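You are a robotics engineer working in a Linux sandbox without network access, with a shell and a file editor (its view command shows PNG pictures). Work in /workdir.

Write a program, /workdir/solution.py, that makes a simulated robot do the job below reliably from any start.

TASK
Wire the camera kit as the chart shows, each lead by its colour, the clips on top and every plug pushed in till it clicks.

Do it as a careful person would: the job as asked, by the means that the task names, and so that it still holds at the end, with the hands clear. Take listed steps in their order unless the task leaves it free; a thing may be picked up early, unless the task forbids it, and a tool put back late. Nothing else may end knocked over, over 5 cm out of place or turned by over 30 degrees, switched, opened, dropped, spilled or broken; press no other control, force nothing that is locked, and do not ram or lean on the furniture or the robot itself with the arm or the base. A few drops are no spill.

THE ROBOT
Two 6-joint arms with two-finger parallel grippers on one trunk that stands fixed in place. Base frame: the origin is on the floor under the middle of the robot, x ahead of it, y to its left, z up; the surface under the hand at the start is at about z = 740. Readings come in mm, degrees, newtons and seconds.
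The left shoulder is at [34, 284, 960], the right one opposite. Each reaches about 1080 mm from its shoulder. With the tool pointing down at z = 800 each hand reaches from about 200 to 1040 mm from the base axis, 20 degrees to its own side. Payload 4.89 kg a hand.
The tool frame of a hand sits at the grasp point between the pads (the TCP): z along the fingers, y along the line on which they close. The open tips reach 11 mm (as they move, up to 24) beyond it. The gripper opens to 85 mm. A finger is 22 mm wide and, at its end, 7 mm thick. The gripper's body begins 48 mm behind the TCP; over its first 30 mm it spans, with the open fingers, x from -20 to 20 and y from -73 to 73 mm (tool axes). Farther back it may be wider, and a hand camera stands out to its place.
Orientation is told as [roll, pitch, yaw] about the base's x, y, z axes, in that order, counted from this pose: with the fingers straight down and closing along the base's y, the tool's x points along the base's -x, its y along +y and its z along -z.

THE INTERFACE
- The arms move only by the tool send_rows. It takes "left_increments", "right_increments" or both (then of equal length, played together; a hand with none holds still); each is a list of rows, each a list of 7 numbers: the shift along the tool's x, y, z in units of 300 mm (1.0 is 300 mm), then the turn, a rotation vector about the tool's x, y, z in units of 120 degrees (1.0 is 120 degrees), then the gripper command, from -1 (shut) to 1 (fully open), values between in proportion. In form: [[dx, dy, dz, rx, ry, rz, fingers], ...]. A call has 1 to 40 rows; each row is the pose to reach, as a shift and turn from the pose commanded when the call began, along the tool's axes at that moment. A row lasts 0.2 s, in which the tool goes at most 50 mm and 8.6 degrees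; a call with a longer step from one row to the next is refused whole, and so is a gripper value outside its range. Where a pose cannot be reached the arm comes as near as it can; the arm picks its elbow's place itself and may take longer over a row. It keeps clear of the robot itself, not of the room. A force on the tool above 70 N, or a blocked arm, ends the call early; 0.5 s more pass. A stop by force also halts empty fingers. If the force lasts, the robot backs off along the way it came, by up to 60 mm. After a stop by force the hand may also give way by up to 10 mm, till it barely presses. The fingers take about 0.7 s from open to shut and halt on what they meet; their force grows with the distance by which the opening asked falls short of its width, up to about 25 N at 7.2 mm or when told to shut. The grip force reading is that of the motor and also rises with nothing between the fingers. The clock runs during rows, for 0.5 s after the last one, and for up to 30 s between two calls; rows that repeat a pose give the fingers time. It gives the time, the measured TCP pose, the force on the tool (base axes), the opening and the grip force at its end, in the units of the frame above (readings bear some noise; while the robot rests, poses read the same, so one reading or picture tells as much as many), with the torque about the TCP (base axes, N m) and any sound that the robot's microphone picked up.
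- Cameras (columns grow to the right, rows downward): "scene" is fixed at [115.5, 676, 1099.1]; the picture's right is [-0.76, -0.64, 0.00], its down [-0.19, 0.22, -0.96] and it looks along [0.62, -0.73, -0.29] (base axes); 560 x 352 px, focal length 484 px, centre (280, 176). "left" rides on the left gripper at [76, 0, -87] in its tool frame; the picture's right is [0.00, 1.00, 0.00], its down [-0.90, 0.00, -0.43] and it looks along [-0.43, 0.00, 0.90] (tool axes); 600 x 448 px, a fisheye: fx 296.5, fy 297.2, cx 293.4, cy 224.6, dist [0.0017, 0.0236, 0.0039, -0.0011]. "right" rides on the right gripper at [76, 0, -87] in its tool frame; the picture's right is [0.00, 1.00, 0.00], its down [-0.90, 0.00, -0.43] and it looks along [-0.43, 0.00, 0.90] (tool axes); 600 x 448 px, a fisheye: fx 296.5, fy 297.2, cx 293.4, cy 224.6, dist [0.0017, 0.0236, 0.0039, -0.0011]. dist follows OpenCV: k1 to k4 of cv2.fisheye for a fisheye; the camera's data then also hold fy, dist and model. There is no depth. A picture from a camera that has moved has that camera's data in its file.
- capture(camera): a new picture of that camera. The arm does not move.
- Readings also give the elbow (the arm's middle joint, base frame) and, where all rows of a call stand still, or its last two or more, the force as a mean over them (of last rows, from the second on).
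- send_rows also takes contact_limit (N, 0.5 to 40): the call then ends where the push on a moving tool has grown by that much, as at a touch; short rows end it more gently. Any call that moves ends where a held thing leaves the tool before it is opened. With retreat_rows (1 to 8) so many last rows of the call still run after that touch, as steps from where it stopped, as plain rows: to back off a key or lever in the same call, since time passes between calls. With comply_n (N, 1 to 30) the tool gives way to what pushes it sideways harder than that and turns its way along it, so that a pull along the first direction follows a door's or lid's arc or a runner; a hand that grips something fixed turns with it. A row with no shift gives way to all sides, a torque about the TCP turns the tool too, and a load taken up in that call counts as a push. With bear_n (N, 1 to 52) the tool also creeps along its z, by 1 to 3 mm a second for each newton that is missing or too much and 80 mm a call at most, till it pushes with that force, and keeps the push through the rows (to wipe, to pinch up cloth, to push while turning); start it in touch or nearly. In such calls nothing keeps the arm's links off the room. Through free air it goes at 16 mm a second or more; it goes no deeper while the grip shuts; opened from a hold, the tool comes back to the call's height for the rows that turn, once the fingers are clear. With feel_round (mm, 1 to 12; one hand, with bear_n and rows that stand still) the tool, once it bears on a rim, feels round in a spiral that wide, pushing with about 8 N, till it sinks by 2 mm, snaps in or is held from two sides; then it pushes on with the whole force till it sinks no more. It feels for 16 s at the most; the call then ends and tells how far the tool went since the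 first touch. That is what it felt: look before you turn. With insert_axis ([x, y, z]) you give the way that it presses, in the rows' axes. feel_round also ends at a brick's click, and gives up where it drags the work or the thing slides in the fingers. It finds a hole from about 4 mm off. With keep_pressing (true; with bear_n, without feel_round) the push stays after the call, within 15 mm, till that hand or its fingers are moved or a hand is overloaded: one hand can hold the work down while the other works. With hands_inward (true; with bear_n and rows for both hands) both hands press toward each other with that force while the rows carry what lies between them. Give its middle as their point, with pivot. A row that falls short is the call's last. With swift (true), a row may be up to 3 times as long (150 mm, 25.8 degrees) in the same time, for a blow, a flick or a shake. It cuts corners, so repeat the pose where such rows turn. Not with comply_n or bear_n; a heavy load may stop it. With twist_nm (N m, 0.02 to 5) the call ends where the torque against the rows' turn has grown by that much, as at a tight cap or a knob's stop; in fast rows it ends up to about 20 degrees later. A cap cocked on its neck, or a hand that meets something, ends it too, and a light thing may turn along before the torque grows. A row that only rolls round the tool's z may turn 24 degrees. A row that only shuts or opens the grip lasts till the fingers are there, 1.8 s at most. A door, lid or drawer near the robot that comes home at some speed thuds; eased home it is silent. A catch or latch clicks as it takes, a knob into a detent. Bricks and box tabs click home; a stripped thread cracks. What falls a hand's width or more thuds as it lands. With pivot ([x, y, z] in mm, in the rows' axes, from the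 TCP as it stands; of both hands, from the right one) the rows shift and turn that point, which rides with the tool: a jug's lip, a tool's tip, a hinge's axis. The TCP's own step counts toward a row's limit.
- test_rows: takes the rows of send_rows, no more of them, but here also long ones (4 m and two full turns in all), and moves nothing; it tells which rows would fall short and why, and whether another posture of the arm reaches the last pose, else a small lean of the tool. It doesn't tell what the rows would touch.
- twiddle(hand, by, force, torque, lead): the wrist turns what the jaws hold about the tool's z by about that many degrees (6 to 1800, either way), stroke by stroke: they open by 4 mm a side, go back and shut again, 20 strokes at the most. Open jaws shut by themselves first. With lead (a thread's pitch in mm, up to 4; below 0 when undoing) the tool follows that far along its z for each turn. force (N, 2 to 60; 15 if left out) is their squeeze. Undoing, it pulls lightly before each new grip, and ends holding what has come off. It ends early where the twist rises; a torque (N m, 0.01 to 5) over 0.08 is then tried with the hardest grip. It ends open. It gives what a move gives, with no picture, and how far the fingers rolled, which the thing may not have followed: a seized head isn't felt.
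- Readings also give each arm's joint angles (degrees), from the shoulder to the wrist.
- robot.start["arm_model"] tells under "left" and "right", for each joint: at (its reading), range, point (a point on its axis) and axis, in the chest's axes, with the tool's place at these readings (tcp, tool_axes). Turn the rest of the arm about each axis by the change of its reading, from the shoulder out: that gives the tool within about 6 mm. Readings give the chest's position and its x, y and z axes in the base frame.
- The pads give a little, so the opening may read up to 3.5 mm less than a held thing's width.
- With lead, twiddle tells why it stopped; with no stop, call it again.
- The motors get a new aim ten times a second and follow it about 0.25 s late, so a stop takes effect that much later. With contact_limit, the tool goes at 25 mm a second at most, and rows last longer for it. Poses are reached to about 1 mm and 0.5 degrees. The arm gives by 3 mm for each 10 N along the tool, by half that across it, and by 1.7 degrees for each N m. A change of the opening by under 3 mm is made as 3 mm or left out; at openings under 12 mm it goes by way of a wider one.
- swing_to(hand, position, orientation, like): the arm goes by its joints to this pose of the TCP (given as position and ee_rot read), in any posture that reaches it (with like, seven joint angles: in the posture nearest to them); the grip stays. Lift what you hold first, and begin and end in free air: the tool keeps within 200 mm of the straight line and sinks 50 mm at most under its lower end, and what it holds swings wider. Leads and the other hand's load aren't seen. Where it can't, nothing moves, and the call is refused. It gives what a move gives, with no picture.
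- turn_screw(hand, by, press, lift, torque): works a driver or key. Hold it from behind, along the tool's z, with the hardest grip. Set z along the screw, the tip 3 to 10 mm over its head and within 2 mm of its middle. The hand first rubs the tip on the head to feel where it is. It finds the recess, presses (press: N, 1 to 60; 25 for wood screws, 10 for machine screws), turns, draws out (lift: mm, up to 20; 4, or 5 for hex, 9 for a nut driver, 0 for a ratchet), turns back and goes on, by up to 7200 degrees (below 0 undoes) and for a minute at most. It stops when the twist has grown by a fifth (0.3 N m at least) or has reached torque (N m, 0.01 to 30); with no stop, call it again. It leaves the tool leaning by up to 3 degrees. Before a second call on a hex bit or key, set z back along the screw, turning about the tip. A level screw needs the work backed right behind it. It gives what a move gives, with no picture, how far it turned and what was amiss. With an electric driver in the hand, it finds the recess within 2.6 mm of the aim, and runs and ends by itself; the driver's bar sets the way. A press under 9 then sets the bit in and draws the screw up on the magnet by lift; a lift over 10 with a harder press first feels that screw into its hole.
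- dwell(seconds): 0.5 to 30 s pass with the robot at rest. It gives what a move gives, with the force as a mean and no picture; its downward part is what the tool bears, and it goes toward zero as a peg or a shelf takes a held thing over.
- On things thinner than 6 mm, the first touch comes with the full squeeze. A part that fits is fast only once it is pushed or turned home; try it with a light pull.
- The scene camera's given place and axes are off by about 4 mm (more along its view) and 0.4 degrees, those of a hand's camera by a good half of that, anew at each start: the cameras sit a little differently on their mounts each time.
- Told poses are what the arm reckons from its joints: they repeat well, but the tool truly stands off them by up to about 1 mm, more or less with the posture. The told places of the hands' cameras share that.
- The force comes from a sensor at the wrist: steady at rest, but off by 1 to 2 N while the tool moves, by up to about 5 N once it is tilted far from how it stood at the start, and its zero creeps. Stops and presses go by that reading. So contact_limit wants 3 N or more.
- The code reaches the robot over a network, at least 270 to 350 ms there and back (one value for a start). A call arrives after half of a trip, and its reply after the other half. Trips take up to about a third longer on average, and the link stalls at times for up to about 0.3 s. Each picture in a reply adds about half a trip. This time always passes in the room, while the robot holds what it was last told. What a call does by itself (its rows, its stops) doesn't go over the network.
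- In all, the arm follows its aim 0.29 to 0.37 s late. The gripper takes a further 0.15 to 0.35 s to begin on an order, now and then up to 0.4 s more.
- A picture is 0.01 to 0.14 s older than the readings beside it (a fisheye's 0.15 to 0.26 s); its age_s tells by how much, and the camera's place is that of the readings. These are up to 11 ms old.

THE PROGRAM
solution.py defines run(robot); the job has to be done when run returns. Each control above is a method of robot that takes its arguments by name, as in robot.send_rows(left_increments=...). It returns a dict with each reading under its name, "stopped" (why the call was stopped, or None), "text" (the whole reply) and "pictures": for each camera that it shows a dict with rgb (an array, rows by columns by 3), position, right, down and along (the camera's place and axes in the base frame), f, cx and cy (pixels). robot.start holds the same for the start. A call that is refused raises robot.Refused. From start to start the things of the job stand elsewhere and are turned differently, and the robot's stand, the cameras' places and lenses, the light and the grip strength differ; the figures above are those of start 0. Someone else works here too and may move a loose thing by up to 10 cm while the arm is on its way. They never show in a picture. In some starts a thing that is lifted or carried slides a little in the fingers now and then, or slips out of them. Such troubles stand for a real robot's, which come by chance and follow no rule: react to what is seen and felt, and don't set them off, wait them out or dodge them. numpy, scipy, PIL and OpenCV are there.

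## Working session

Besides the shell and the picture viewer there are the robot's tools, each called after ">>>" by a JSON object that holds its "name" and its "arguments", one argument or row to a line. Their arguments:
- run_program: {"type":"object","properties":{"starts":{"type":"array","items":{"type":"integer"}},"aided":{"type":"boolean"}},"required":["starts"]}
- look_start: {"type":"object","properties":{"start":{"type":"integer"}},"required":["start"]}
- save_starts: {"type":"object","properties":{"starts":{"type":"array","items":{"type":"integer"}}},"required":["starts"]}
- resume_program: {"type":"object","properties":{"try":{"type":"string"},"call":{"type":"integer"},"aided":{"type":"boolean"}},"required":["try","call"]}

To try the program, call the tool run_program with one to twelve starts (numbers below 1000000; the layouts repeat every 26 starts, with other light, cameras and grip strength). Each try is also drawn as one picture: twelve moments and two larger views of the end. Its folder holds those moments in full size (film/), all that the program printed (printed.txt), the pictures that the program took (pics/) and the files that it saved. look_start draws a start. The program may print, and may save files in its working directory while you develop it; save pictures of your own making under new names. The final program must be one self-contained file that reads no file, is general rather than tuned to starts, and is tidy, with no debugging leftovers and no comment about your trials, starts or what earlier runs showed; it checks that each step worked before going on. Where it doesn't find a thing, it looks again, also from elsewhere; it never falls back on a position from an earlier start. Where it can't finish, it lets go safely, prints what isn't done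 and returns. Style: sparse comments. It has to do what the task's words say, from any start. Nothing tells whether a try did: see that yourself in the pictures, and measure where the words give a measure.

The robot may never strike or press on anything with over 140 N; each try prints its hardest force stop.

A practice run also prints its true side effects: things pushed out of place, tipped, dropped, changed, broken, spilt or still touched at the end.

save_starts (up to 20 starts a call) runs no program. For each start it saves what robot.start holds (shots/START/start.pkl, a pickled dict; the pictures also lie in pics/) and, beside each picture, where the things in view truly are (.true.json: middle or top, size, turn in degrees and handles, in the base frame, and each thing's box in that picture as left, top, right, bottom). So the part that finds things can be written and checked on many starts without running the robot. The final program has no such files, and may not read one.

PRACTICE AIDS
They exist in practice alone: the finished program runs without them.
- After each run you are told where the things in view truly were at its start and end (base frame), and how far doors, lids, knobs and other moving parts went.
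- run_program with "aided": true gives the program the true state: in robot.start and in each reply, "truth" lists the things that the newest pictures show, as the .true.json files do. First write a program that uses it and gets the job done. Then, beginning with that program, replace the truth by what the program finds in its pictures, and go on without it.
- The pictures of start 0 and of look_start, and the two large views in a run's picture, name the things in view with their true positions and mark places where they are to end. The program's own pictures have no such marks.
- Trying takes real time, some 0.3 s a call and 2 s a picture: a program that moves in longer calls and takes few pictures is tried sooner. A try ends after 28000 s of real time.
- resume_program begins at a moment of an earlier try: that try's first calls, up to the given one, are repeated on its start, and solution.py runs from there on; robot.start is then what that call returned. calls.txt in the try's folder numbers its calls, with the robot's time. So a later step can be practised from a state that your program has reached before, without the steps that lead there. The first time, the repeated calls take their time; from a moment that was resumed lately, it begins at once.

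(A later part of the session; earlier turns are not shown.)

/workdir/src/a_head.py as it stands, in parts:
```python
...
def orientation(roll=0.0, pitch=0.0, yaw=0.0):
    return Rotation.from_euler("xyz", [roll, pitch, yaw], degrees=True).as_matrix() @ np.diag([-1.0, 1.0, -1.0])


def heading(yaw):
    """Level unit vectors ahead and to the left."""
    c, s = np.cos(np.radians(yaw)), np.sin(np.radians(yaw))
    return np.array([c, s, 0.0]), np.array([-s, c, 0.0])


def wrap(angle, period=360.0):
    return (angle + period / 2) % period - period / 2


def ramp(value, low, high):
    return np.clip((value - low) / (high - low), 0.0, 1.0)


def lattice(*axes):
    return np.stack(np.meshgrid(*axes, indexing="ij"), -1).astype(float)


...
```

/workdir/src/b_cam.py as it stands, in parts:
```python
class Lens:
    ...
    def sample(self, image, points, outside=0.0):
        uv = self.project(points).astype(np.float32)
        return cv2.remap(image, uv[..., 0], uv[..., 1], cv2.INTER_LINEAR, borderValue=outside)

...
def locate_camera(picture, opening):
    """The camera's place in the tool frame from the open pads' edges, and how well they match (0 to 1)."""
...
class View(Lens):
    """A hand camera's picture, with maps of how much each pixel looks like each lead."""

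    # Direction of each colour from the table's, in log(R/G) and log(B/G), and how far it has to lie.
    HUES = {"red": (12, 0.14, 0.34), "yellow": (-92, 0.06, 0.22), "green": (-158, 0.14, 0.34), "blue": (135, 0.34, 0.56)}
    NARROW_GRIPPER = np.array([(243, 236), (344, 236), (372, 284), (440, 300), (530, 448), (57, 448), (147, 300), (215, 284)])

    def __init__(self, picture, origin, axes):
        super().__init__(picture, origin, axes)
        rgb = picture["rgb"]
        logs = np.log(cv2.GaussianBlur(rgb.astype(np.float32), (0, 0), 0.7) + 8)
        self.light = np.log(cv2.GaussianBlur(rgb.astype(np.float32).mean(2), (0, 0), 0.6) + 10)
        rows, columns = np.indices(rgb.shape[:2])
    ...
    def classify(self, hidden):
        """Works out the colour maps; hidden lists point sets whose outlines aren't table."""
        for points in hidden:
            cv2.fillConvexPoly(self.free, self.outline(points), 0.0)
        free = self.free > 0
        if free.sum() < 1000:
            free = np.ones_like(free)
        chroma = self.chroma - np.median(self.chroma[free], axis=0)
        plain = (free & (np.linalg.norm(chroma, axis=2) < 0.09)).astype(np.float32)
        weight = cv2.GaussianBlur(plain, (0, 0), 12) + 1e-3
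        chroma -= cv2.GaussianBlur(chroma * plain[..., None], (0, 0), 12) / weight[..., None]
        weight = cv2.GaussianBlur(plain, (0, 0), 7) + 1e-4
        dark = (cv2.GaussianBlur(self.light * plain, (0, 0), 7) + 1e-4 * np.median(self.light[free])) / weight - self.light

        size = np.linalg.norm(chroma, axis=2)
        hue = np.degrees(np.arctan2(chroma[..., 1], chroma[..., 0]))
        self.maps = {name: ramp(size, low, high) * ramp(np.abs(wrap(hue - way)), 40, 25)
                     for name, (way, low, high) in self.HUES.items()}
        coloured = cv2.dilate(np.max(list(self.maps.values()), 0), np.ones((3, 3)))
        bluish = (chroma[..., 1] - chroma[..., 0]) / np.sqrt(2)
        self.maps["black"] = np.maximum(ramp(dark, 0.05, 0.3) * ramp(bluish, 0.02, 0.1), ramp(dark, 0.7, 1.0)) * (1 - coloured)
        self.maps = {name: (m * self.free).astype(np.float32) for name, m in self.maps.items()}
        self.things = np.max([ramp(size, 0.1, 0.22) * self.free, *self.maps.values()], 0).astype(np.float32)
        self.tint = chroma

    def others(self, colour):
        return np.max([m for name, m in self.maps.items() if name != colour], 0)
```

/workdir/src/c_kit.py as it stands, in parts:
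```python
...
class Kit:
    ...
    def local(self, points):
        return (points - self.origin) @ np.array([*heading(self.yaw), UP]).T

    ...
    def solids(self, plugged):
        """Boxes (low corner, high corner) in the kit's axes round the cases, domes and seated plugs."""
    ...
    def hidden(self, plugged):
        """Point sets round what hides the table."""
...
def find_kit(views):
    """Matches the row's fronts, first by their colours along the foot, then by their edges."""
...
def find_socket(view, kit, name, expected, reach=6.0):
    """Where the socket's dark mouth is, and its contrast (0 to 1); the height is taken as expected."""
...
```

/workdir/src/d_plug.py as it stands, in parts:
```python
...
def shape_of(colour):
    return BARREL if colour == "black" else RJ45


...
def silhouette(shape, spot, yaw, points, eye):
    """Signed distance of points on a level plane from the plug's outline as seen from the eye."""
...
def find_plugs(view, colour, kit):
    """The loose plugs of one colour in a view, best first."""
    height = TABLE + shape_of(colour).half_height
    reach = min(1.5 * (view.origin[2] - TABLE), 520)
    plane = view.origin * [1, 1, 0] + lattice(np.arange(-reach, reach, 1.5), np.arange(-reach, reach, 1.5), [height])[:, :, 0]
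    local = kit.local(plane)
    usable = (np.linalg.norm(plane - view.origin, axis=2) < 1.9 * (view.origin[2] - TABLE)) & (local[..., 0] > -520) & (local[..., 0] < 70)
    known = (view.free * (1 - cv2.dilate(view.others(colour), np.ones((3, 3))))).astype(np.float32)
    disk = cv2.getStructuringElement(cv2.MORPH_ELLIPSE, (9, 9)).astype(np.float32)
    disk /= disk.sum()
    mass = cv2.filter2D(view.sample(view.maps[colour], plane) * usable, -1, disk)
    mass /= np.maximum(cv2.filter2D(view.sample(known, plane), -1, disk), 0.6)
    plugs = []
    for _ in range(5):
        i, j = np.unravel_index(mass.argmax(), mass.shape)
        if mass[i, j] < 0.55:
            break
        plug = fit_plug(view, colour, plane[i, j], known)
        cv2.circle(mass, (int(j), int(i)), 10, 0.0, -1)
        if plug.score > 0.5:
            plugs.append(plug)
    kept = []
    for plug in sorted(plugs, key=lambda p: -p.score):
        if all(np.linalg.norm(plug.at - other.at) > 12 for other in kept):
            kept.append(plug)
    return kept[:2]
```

View /workdir/v/a.png

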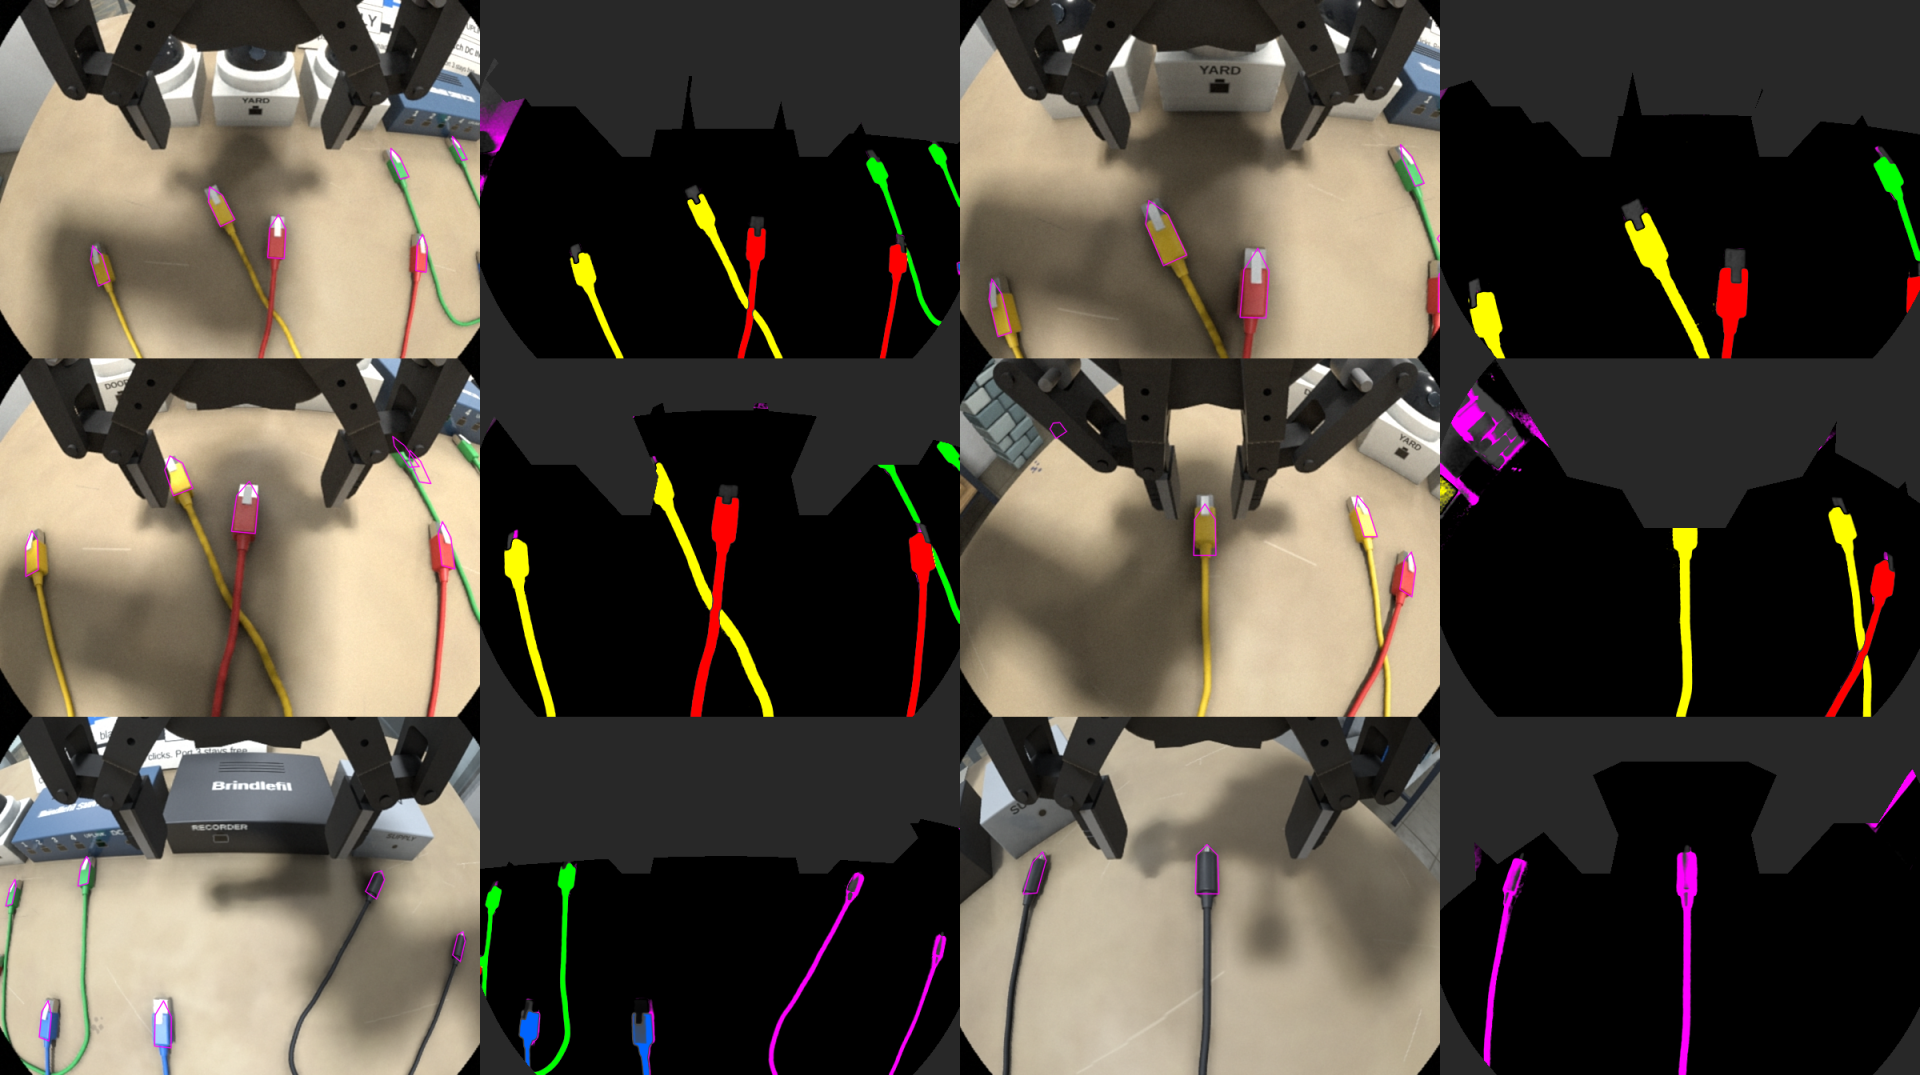

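```bash
cd /workdir; python3 - <<'E'
s=open('src/b_cam.py').read()
a=s.index('        self.maps = {name: ramp(size, low, high)'); b=s.index('        self.tint')
s=s[:a]+'''        maps = {}
        for name, (way, low, high) in self.HUES.items():
            strength = size * ramp(np.abs(wrap(hue - way)), 40, 25)
            peak = np.clip(cv2.dilate(strength, np.ones((5, 5))), 1e-3, 0.7)
            maps[name] = ramp(strength / peak, 0.25, 0.6) * ramp(peak, low, high)
        coloured = cv2.dilate(np.max(list(maps.values()), 0), np.ones((5, 5)))
        bluish = (chroma[..., 1] - chroma[..., 0]) / np.sqrt(2)
        maps["black"] = np.maximum(ramp(dark, 0.05, 0.3) * ramp(bluish, 0.02, 0.1), ramp(dark, 0.7, 1.0)) * (1 - coloured)
        lead = np.max(list(maps.values()), 0)
        self.things = (np.maximum(ramp(size, 0.08, 0.18), lead) * self.free).astype(np.float32)
        # Glare and clips leave pale gaps in a plug's colour.
        pale = ramp(size, 0.06, 0.14) * (1 - lead)
        disk = cv2.getStructuringElement(cv2.MORPH_ELLIPSE, (19, 19))
        self.maps = {name: ((m + pale * cv2.morphologyEx(m * self.free, cv2.MORPH_CLOSE, disk)) * self.free).astype(np.float32)
                     for name, m in maps.items()}
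'''+s[b:]
s=s.replace('"yellow": (-92, 0.06, 0.22)','"yellow": (-92, 0.08, 0.18)').replace('"blue": (135, 0.34, 0.56)','"blue": (135, 0.38, 0.56)')
open('src/b_cam.py','w').write(s)
s=open('src/d_plug.py').read()
s=s.replace("usable = (np.linalg","things = cv2.blur(view.sample(view.things, plane), (35, 35)) / (cv2.blur(view.sample(view.free, plane), (35, 35)) + 1e-3)\n    usable = (things < 0.6) & (np.linalg")
open('src/d_plug.py','w').write(s)
E
cat > src/e_hand.py <<'E'
class Hand:
    """One arm with its gripper and camera; keeps track of the pose commanded."""

    def __init__(self, robot, side):
        self.robot, self.side = robot, side
        self.reply = robot.start
        self.at, self.axes = self.position, self.measured_axes
        self.opening = self.width
        self.heard = ""
        picture = robot.start["pictures"][side]
        self.camera_at = CAMERA_AT
        self.told_offset = picture["position"] - self.position - self.tool_axes(picture) @ CAMERA_AT

    @property
    def position(self):
        return np.array(self.reply[self.side + "_position"], float)

    @property
    def measured_axes(self):
        return orientation(*self.reply[self.side + "_ee_rot"])

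    @property
    def force(self):
        return np.array(self.reply[self.side + "_force"], float)

    @property
    def width(self):
        return self.reply[self.side + "_gripper_width"]

    @property
    def yaw(self):
        return np.degrees(np.arctan2(-self.axes[0, 1], self.axes[1, 1]))

    @staticmethod
    def tool_axes(picture):
        return Rotation.from_matrix(np.array([picture["right"], picture["down"], picture["along"]]).T @ CAMERA_AXES).as_matrix()

    def calibrate(self, picture):
        place, match = locate_camera(picture, self.width)
        if match > 0.7:
            self.camera_at = place
        return match > 0.7

    def look(self):
        picture = self.robot.capture(camera=self.side)["pictures"][self.side]
        axes = self.tool_axes(picture)
        tcp = picture["position"] - self.told_offset - axes @ CAMERA_AT
        view = View(picture, tcp + axes @ self.camera_at, CAMERA_AXES @ axes.T)
        view.tcp, view.tool = tcp, axes
        return view

    def poses(self, stops, step):
        """Poses, a row apart, through stops of (position, yaw) or (position, yaw, pitch, roll)."""
        poses, at, axes = [], self.at, self.axes
        for position, *angles in stops:
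            yaw, pitch, roll = [*angles, 0.0, 0.0][:3]
            goal = orientation(roll, pitch, yaw)
            turn = Rotation.from_matrix(axes.T @ goal).as_rotvec()
            count = max(1, int(np.ceil(max(np.linalg.norm(position - at) / step, np.degrees(np.linalg.norm(turn)) / 8))))
            for share in np.arange(1, count + 1) / count:
                poses.append((at + share * (position - at), axes @ Rotation.from_rotvec(share * turn).as_matrix()))
            at, axes = np.array(position, float), goal
        return poses

    def rows(self, poses):
        grip = float(np.clip(self.opening / 42.5 - 1, -1, 1))
        return [[*(self.axes.T @ (at - self.at) / 300).tolist(),
                 *(Rotation.from_matrix(self.axes.T @ axes).as_rotvec(degrees=True) / 120).tolist(), grip] for at, axes in poses]

    def arrived(self, reply, pose):
        self.reply = reply
        self.heard += str(reply.get("heard") or "")
        at, axes = pose
        if reply["stopped"] or np.linalg.norm(at - self.position) > 12:
            self.at, self.axes = self.position, self.measured_axes
        elif np.linalg.norm(self.force) > 3:
            self.at, self.axes = at, axes
        else:
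            slip = Rotation.from_matrix(axes.T @ self.measured_axes).as_rotvec()
            self.at, self.axes = at + 0.3 * (self.position - at), axes @ Rotation.from_rotvec(0.3 * slip).as_matrix()

    def move(self, *stops, step=40.0, opening=None, **options):
        """Goes through the stops; False if something ended the move early."""
        if opening is not None:
            self.opening = opening
        poses = self.poses(stops, step)
        while poses:
            part, poses = poses[:40], poses[40:]
            self.arrived(self.robot.send_rows(**{self.side + "_increments": self.rows(part)}, **options), part[-1])
            if self.reply["stopped"]:
                return False
        return True

    def grip(self, opening):
        self.opening = opening
        pose = (self.at, self.axes)
        self.arrived(self.robot.send_rows(**{self.side + "_increments": self.rows([pose])}), pose)


def move_together(robot, plans):
    """Moves both hands at once; plans maps a hand to its stops."""
    paths = {hand: hand.poses(stops, 45.0) for hand, stops in plans.items()}
    count = max(len(path) for path in paths.values())
    paths = {hand: path + path[-1:] * (count - len(path)) for hand, path in paths.items()}
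    for first in range(0, count, 40):
        parts = {hand: path[first:first + 40] for hand, path in paths.items()}
        reply = robot.send_rows(**{hand.side + "_increments": hand.rows(part) for hand, part in parts.items()})
        for hand, part in parts.items():
            hand.arrived(reply, part[-1])
        if reply["stopped"]:
            return False
    return True


E
cat > src/f_job.py <<'E'
# Boxes round the nearly shut gripper: along the plug, half width, and height over the fingertips.
GRIPPER = [(-11, 11, 22, 0, 38), (-20, 20, 26, 38, 72), (-14, 14, 44, 42, 72), (-20, 20, 70, 72, 102),
           (-45, 45, 70, 102, 130), (-105, -40, 25, 85, 130)]
GRIPPER_POINTS = np.vstack([lattice(np.linspace(back, front, 7), np.linspace(-half, half, 13), np.linspace(low, high, 6)).reshape(-1, 3)
                            for back, front, half, low, high in GRIPPER])


class Job:
    def __init__(self, robot):
        self.robot = robot
        self.left, self.right = Hand(robot, "left"), Hand(robot, "right")
        self.kit = None
        self.plugged = set()
        self.loose = {colour: [] for colour in CHART}

    # Looking

    def survey(self):
        for hand in (self.left, self.right):
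            hand.calibrate(self.robot.start["pictures"][hand.side])
            hand.opening = NARROW
        for x, y, z, pitch in ((640, 40, 1030, -22), (600, -60, 1060, -30), (620, 140, 1000, -12)):
            move_together(self.robot, {self.left: [(np.array([x, y + 230, z]), 0, pitch)],
                                       self.right: [(np.array([x, y - 230, z]), 0, pitch)]})
            views = [self.left.look(), self.right.look()]
            self.kit = find_kit(views)
            if self.kit:
                for view in views:
                    self.note(view)
                return True
        return False

    def note(self, view):
        """Brings the list of loose plugs up to date with a view."""
        view.classify(self.kit.hidden(self.plugged))
        for colour, sockets in CHART.items():
            wanted = sum(name not in self.plugged for name in sockets)
            found = [p for p in find_plugs(view, colour, self.kit) if p.score > 0.62] if wanted else []
            earlier = [p for p in self.loose[colour] if all(np.linalg.norm(p.at - q.at) > 25 for q in found)
                       and not self.in_plain_sight(p, view)]
            self.loose[colour] = (found + earlier)[:wanted]

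    @staticmethod
    def in_plain_sight(plug, view):
        around = plug.at + lattice([-25, 0, 25], [-25, 0, 25], [0])[:, :, 0]
        return view.sample(view.free, around).min() > 0.9 and np.linalg.norm(plug.at - view.origin) < 300

    def hand_for(self, *points):
        """The hand on that side, with the other one out of its way."""
        hand, idle = (self.left, self.right) if np.mean([p[1] for p in points]) > 0 else (self.right, self.left)
        self.park(idle)
        return hand

    def park(self, hand):
        rest = np.array([520.0, 520.0 if hand is self.left else -520.0, TABLE + 290])
        if np.linalg.norm(hand.at - rest) > 20:
            hand.move((self.above(hand.at, hand), hand.yaw), (rest, 0), step=48)

    @staticmethod
    def above(point, hand):
        return np.array([point[0], point[1], max(hand.at[2], TABLE + HOVER)])

    def hover(self, hand, spot, yaw):
        yaw = wrap(yaw, 180) if abs(yaw) > 125 else yaw
        goal = spot + 12 * heading(yaw)[0]
        goal[2] = TABLE + HOVER
        rise = [(self.above(hand.at, hand), hand.yaw)] if hand.at[2] < TABLE + HOVER - 5 else []
        hand.move(*rise, (goal, yaw), opening=NARROW)
        view = hand.look()
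        self.note(view)
        return view

    def search(self, colour, wanted):
        """Looks over the table from high up until enough plugs of the colour are seen."""
        middle = np.mean([SOCKETS[name] for name in CHART[colour]])
        for height, back in ((240, 130), (280, 280)):
            for y in sorted((-440, -220, 0, 220, 400), key=lambda y: abs(y - middle)):
                goal = self.kit.place([-back, y, height])
                hand = self.hand_for(goal)
                hand.move((self.above(hand.at, hand), hand.yaw), (goal, self.kit.yaw, -12), opening=NARROW)
                self.note(hand.look())
                if len(self.loose[colour]) >= wanted:
                    return

    def close_look(self, plug, socket):
        """The hand over the plug and the plug as seen from there; None if it isn't there."""
        for _ in range(3):
            hand = self.hand_for(plug.at, self.kit.socket(socket))
            view = self.hover(hand, plug.at, plug.yaw)
            seen = [p for p in self.loose[plug.colour] if p.view is view]
            if not seen:
                return hand, None
            last, plug = plug, min(seen, key=lambda p: np.linalg.norm(p.at - plug.at))
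            if np.linalg.norm(plug.at - last.at) < 22 and abs(wrap(plug.yaw - last.yaw)) < 35:
                return hand, plug
        return hand, None

    # Choosing a hold

    def collides(self, spot, yaw, lift=0.0):
        ahead, left = heading(yaw)
        points = self.kit.local(spot * [1, 1, 0] + UP * (TABLE + lift) + GRIPPER_POINTS @ np.array([ahead, left, UP]))
        boxes = self.kit.solids(self.plugged)
        return bool(np.any(np.all((points[:, None] > boxes[:, 0] - 1.5) & (points[:, None] < boxes[:, 1] + 1.5), axis=2)))

    def cable(self, plug):
        """Points and headings along the lead, 5 mm apart, from the plug's strain relief back."""
        view = plug.view
        trail = view.maps[plug.colour] + 0.3 * view.others(plug.colour)
        spot, yaw = plug.at - 20 * heading(plug.yaw)[0], plug.yaw
        path = []
        for i in range(32):
            spot[2] = TABLE + max(2.5, 6 - 0.4 * i)
            turns = np.arange(-20, 21, 2.5)
            rays = np.array([spot - np.outer(np.arange(3, 16), heading(yaw + turn)[0]) for turn in turns])
            score = view.sample(trail, rays).mean(1)
            if score.max() < 0.25:
                break
            yaw += turns[score > 0.9 * score.max()].mean() * 0.7
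            spot = spot - 5 * heading(yaw)[0]
            across = spot + np.outer(np.arange(-4, 4.1, 0.5), heading(yaw)[1])
            weight = view.sample(view.maps[plug.colour], across[None])[0] + 0.02
            spot = (spot + weight @ across / weight.sum()) / 2
            path.append((spot.copy(), yaw))
        return path

    def clutter(self, plug, spot, yaw, half_width):
        """The area (mm2) of other things where the fingers would come down and shut."""
        view = plug.view
        grid = lattice(np.arange(-13.0, 13.5), np.arange(-20.0, 20.5))
        points = spot + grid @ np.array(heading(yaw))
        own = silhouette(shape_of(plug.colour), plug.at, plug.yaw, points, view.origin) < 2.5
        own |= np.abs(grid[..., 1]) < half_width + 3
        foreign = view.sample(view.others(plug.colour), points)
        return float(np.where(own, foreign * (foreign > 0.6), view.sample(view.things, points)).sum())

    # Handling

    def take(self, hand, spot, yaw, width):
        """Sets the fingertips on the table round a spot and shuts them; the height of the hold, or None."""
        level = spot * [1, 1, 0]
        hand.move((level + UP * (hand.at[2] - 20), yaw), (level + UP * (TABLE + TIP + 17), yaw), step=30, opening=NARROW)
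        touched = not hand.move((level + UP * (TABLE + TIP - 5), yaw), step=4, contact_limit=5)
        floor = hand.position[2]
        if touched and floor < TABLE + TIP + 2.2:
            hand.move((level + UP * (floor + 0.8), yaw))
            hand.grip(0.0)
            if width - 2.6 < hand.width < width + 1.5:
                return hand.position[2]
            hand.grip(NARROW)
        print(f"no hold at {spot[:2].round()}: fingertips {floor - TABLE - TIP:.1f} mm up, opening {hand.width}")
        self.withdraw(hand)
        return None

    def withdraw(self, hand):
        hand.move((hand.at + 25 * UP, hand.yaw), (self.above(hand.at, hand), hand.yaw), step=25)

    def carry(self, hand, goal, yaw):
        """Takes the held plug low over the table and clear of the seated plugs to a goal."""
        start, end = self.kit.local(hand.at), self.kit.local(goal)
        height = TIP + 34
        lane = min(-85.0, end[0])
        stops = [([start[0], start[1], height], hand.yaw)]
        if start[0] > lane:
            stops.append(([lane, start[1], height], hand.yaw))
        stops += [([lane, end[1], height], yaw), (end, yaw)]
        return hand.move(*[(self.kit.place(point), angle) for point, angle in stops], step=22)

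    def put_down(self, hand, level):
        spot = self.kit.place([-150, self.kit.local(hand.at)[1], 0])
        spot[2] = level + 14
        self.carry(hand, spot, self.kit.yaw)
        hand.move((spot - 14 * UP, self.kit.yaw), step=4, contact_limit=5)
        hand.grip(NARROW)
        self.withdraw(hand)

    def drag(self, hand, plug):
        """Pulls a plug that can't be taken where it lies to a free place."""
        shape = shape_of(plug.colour)
        ahead = heading(plug.yaw)[0]
        holds = [(plug.at + s * ahead, plug.yaw, 2 * shape.half_width) for s in (0, -5, -10, -15, 5, 10, 15, 20)]
        holds += [(spot, yaw, 5.0) for spot, yaw in self.cable(plug)[3:]]
        for spot, yaw, width in holds:
            hand_yaw = wrap(yaw, 180)
            if self.clutter(plug, spot, yaw, width / 2) < 8 and not self.collides(spot, hand_yaw):
                level = self.take(hand, spot, hand_yaw, width)
                if level is None:
                    return
                goal = spot - 70 * heading(yaw)[0]
                goal[2] = level + 3
                hand.move((hand.at + 3 * UP, hand_yaw), (goal, hand_yaw), step=12)
                hand.move((goal - 3 * UP, hand_yaw), step=4, contact_limit=5)
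                hand.grip(NARROW)
                self.withdraw(hand)
                plug.at = plug.at - 70 * heading(yaw)[0]
                return
        print(f"no free hold on the {plug.colour} lead")

    def insert(self, hand, colour, socket, level):
        """Takes the held plug to the socket and pushes it home; True at the click."""
        shape, kit = shape_of(colour), self.kit
        ahead, left = heading(kit.yaw)
        height = level + SOCKET_HEIGHT - shape.half_height
        mouth = kit.socket(socket)
        stand = mouth - (shape.tip + 20) * ahead
        stand[2] = height
        if not self.carry(hand, stand, kit.yaw) or hand.width < 2 * shape.half_width - 2.5:
            print(f"lost the {colour} plug on the way")
            return False
        view = hand.look()
        mouth, match = find_socket(view, kit, socket, mouth)
        print(socket, "seen", (mouth - kit.socket(socket)).round(1), round(match, 2))
        if match < 0.4:
            return False
        touch = mouth - shape.tip * ahead
        touch[2] = height
        for dy, dz in ((0, 0), (0, 2.5), (0, -2.5), (2.5, 0), (-2.5, 0)):
            aim = touch + dy * left + dz * UP
            hand.move((aim - 6 * ahead, kit.yaw), step=10)
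            aim = aim + (aim - 6 * ahead - hand.position) * [0, 1, 1] + (hand.at - aim + 6 * ahead) * [0, 1, 1]
            hand.heard = ""
            hand.move((aim - 3 * ahead, kit.yaw), (aim + 8 * ahead, kit.yaw), step=2, contact_limit=10)
            depth = (hand.position - touch) @ ahead
            print(" in", dy, dz, round(depth, 1), hand.force, hand.heard)
            if depth < 3:
                continue
            hand.move((aim + 24 * ahead, kit.yaw), step=2, contact_limit=24)
            depth = (hand.position - touch) @ ahead
            print(" home", round(depth, 1), (hand.position - touch).round(1), hand.force, hand.heard)
            if "snap" in hand.heard or "click" in hand.heard:
                return True
        hand.move((stand, kit.yaw), step=5)
        return False

    def connect(self, colour):
        """One try at plugging in an end of the lead."""
        open_sockets = [name for name in CHART[colour] if name not in self.plugged]
        if len(self.loose[colour]) < len(open_sockets):
            self.search(colour, len(open_sockets))
        if not self.loose[colour]:
            return
        plugs = sorted(self.loose[colour], key=lambda p: -self.kit.local(p.at)[1])
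        pairs = list(zip(plugs, open_sockets))
        if len(pairs) == 2 and sum(self.kit.local(p.at)[1] - SOCKETS[name] for p, name in pairs) > 0:
            pairs.reverse()
        plug, socket = pairs[0]
        hand, plug = self.close_look(plug, socket)
        if plug is None:
            return
        shape = shape_of(colour)
        clutter = self.clutter(plug, plug.at, plug.yaw, shape.half_width)
        print(colour, socket, plug.at.round(1), round(plug.yaw), round(plug.score, 2), "clutter", round(clutter), self.collides(plug.at, plug.yaw))
        if clutter > 8 or abs(plug.yaw) > 125 or self.collides(plug.at, plug.yaw):
            self.drag(hand, plug)
            return
        level = self.take(hand, plug.at, plug.yaw, 2 * shape.half_width)
        if level is None:
            return
        hand.look()
        self.loose[colour].remove(plug)
        if self.insert(hand, colour, socket, level):
            self.plugged.add(socket)
            hand.grip(NARROW)
            self.withdraw(hand)
        elif hand.width > 5:
            self.put_down(hand, level)
        else:
            hand.grip(NARROW)
            self.withdraw(hand)

    def work(self):
        if not self.survey():
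            print("not done: the kit wasn't found")
            return
        print(self.kit, {c: [(p.at[:2].round().tolist(), round(p.yaw)) for p in v] for c, v in self.loose.items()})
        for colour, sockets in CHART.items():
            for _ in range(6):
                if not self.plugged.issuperset(sockets):
                    self.connect(colour)
        self.park(self.left)
        self.park(self.right)
        print("not done:", [name for name in SOCKETS if name not in self.plugged])


def run(robot):
    Job(robot).work()
E
cat > src/z_log.py <<'E'


_run = run
def run(robot):
    import pickle, time, traceback
    log = []
    def strip(r):
        r = dict(r)
        if r.get("pictures"):
            r["pictures"] = {k: {a: b for a, b in p.items() if a != "rgb"} for k, p in r["pictures"].items()}
        return r
    class Spy:
        start = robot.start
        Refused = robot.Refused
        def __getattr__(self, name):
            def call(**kw):
                t = time.time()
                r = getattr(robot, name)(**kw)
                log.append((name, kw, strip(r), time.time() - t))
                return r
            return call
    import builtins
    def say(*a):
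        builtins.print(f"[{len(log)}]", *a)
    globals()["print"] = say
    t0 = time.time()
    try:
        _run(Spy())
    finally:
        pickle.dump((strip(robot.start), log), open("log.pkl", "wb"))
        say("real", round(time.time() - t0), "in calls", round(sum(x[3] for x in log)), "pictures", sum(x[0] == "capture" for x in log), round(sum(x[3] for x in log if x[0] == "capture")))
E
cat > build.sh <<'E'
#!/bin/bash
cd /workdir; cat src/[a-y]_*.py > solution.py; [ "$1" = final ] || cat src/z_log.py >> solution.py; python3 -m py_compile solution.py && wc -l solution.py
E
chmod +x build.sh; ./build.sh; python3 t1.py | tail -5
```

```text
836 solution.py
0 [ 0.    7.09  0.84 -0.08  0.86] [0.   1.85 1.54 2.06 0.04] [0.62 0.81 0.83 0.84 0.84 0.84]
1 [1.   7.48 0.81 0.16 0.83] [0.   1.31 1.73 2.06 0.04] [0.64 0.75 0.78 0.78 0.79 0.79]
2 [2.   6.54 0.31 0.51 0.86] [0.   1.62 1.65 2.31 0.03] [0.76 0.78 0.82 0.83 0.84 0.85]
3 [3.   7.02 0.53 0.15 0.86] [0.   1.57 1.61 1.36 0.02] [0.79 0.82 0.83 0.83 0.83 0.83]
4 [ 4.    4.35  0.64 -1.37  0.79] [0.   1.69 1.58 2.81 0.07] [0.61 0.63 0.69 0.71 0.72 0.73]
```

>>> {"name": "run_program", "arguments": {
  "starts": [0,1],
  "aided": true
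}}

```text
start 0: the program crashed; ended at 24 s after 11 calls; force stops 0; side effects: ck red lead a is still touched; picture: runs/008_start0/film.png
truly, at the start (base frame, mm): red lead middle [562.0, 169.0, 743.0]; red plug middle [701.0, 219.0, 747.0], turned -95.0 degrees; red plug middle [674.0, 71.0, 746.0], turned -104.0 degrees; yellow lead middle [586.0, 266.0, 744.0]; yellow plug middle [670.0, 380.0, 746.0], turned -63.0 degrees; yellow plug middle [731.0, 268.0, 746.0], turned -63.0 degrees; green lead middle [664.0, -15.0, 743.0]; green plug middle [775.0, 74.0, 746.0], turned -78.0 degrees; green plug middle [803.0, -51.0, 746.0], turned -78.0 degrees; blue lead middle [523.0, -109.0, 743.0]; blue plug middle [641.0, -40.0, 747.0], turned -89.0 degrees; blue plug middle [660.0, -162.0, 746.0], turned -86.0 degrees; black lead middle [651.0, -342.0, 743.0]; black plug middle [791.0, -365.0, 746.0], turned -126.0 degrees; black plug middle [716.0, -468.0, 746.0], turned -126.0 degrees
truly, at the end (base frame, mm): red lead middle [562.0, 169.0, 743.0]; red plug middle [701.0, 218.0, 747.0], turned -95.0 degrees; red plug middle [674.0, 71.0, 746.0], turned -104.0 degrees; yellow lead middle [586.0, 266.0, 744.0]; yellow plug middle [670.0, 380.0, 746.0], turned -63.0 degrees; yellow plug middle [731.0, 268.0, 746.0], turned -63.0 degrees; green lead middle [664.0, -15.0, 743.0]; green plug middle [775.0, 74.0, 746.0], turned -78.0 degrees; green plug middle [803.0, -51.0, 746.0], turned -78.0 degrees; blue lead middle [523.0, -109.0, 743.0]; blue plug middle [641.0, -40.0, 747.0], turned -89.0 degrees; blue plug middle [660.0, -162.0, 746.0], turned -86.0 degrees; black lead middle [651.0, -342.0, 743.0]; black plug middle [791.0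, -365.0, 746.0], turned -126.0 degrees; black plug middle [716.0, -468.0, 746.0], turned -126.0 degrees
[3] Kit(origin=array([831.,  45., 740.]), yaw=np.float64(-0.1)) {'red': [([668.0, 74.0], -11), ([695.0, 224.0], -4)], 'yellow': [([725.0, 268.0], 25), ([686.0, 241.0], 12)], 'green': [([770.0, 75.0], 13), ([798.0, -51.0], 12)], 'blue': [([635.0, -38.0], 2), ([655.0, -162.0], 3)], 'black': [([713.0, -466.0], -37), ([789.0, -363.0], -36)]}
[6] red DOOR [695.7 219.  746. ] -5 0.89 clutter 0 False
[11] real 37 in calls 30 pictures 4 9
Traceback (most recent call last):
  File "solution.py", line 833, in run
    _run(Spy())
    ~~~~^^^^^^^
  File "solution.py", line 805, in run
    Job(robot).work()
    ~~~~~~~~~~~~~~~^^
  File "solution.py", line 798, in work
    self.connect(colour)
    ~~~~~~~~~~~~^^^^^^^^
  File "solution.py", line 779, in connect
    self.loose[colour].remove(plug)
    ~~~~~~~~~~~~~~~~~~~~~~~~~^^^^^^
  File "<string>", line 15, in __eq__
ValueError: The truth value of an array with more than one element is ambiguous. Use a.any() or a.all()

start 1: the program crashed; ended at 25 s after 11 calls; force stops 0; side effects: ck red lead a is still touched; picture: runs/008_start1/film.png
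truly, at the start (base frame, mm): red lead middle [535.0, 192.0, 744.0]; red plug middle [646.0, 285.0, 747.0], turned -76.0 degrees; red plug middle [674.0, 154.0, 746.0], turned -79.0 degrees; yellow lead middle [610.0, 435.0, 743.0]; yellow plug middle [746.0, 479.0, 746.0], turned -99.0 degrees; yellow plug middle [726.0, 352.0, 746.0], turned -99.0 degrees; green lead middle [595.0, 193.0, 744.0]; green plug middle [738.0, 176.0, 746.0], turned -125.0 degrees; green plug middle [666.0, 69.0, 747.0], turned -122.0 degrees; blue lead middle [562.0, -20.0, 744.0]; blue plug middle [699.0, -23.0, 746.0], turned -121.0 degrees; blue plug middle [643.0, -149.0, 746.0], turned -124.0 degrees; black lead middle [505.0, -150.0, 743.0]; black plug middle [602.0, -27.0, 746.0], turned -54.0 degrees; black plug middle [643.0, -192.0, 746.0], turned -81.0 degrees
truly, at the end (base frame, mm): red lead middle [535.0, 192.0, 744.0]; red plug middle [646.0, 285.0, 747.0], turned -75.0 degrees; red plug middle [674.0, 154.0, 746.0], turned -79.0 degrees; yellow lead middle [610.0, 435.0, 743.0]; yellow plug middle [746.0, 479.0, 746.0], turned -99.0 degrees; yellow plug middle [726.0, 352.0, 746.0], turned -99.0 degrees; green lead middle [595.0, 193.0, 744.0]; green plug middle [738.0, 176.0, 746.0], turned -125.0 degrees; green plug middle [666.0, 69.0, 747.0], turned -122.0 degrees; blue lead middle [562.0, -20.0, 744.0]; blue plug middle [699.0, -23.0, 746.0], turned -121.0 degrees; blue plug middle [643.0, -149.0, 746.0], turned -124.0 degrees; black lead middle [505.0, -150.0, 743.0]; black plug middle [602.0, -27.0, 746.0], turned -54.0 degrees; black plug middle [643.0, -192.0, 746.0], turned -81.0 degrees; wiring chart middle [1023.0, 171.0, 873.0], turned -93.0 degrees
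[3] Kit(origin=array([781.5, 196.5, 740. ]), yaw=np.float64(-0.2)) {'red': [([641.0, 288.0], 16), ([668.0, 157.0], 11)], 'yellow': [([721.0, 354.0], -7), ([740.0, 481.0], -7)], 'green': [([660.0, 76.0], -30), ([734.0, 184.0], -33)], 'blue': [([637.0, -144.0], -33), ([694.0, -18.0], -29)], 'black': [([599.0, -27.0], 37), ([638.0, -191.0], 9)]}
[6] red DOOR [641.8 283.2 746. ] 14 0.9 clutter 0 False
[11] real 38 in calls 31 pictures 4 9
Traceback (most recent call last):
  File "solution.py", line 833, in run
    _run(Spy())
    ~~~~^^^^^^^
  File "solution.py", line 805, in run
    Job(robot).work()
    ~~~~~~~~~~~~~~~^^
  File "solution.py", line 798, in work
    self.connect(colour)
    ~~~~~~~~~~~~^^^^^^^^
  File "solution.py", line 779, in connect
    self.loose[colour].remove(plug)
    ~~~~~~~~~~~~~~~~~~~~~~~~~^^^^^^
  File "<string>", line 15, in __eq__
ValueError: The truth value of an array with more than one element is ambiguous. Use a.any() or a.all()
```

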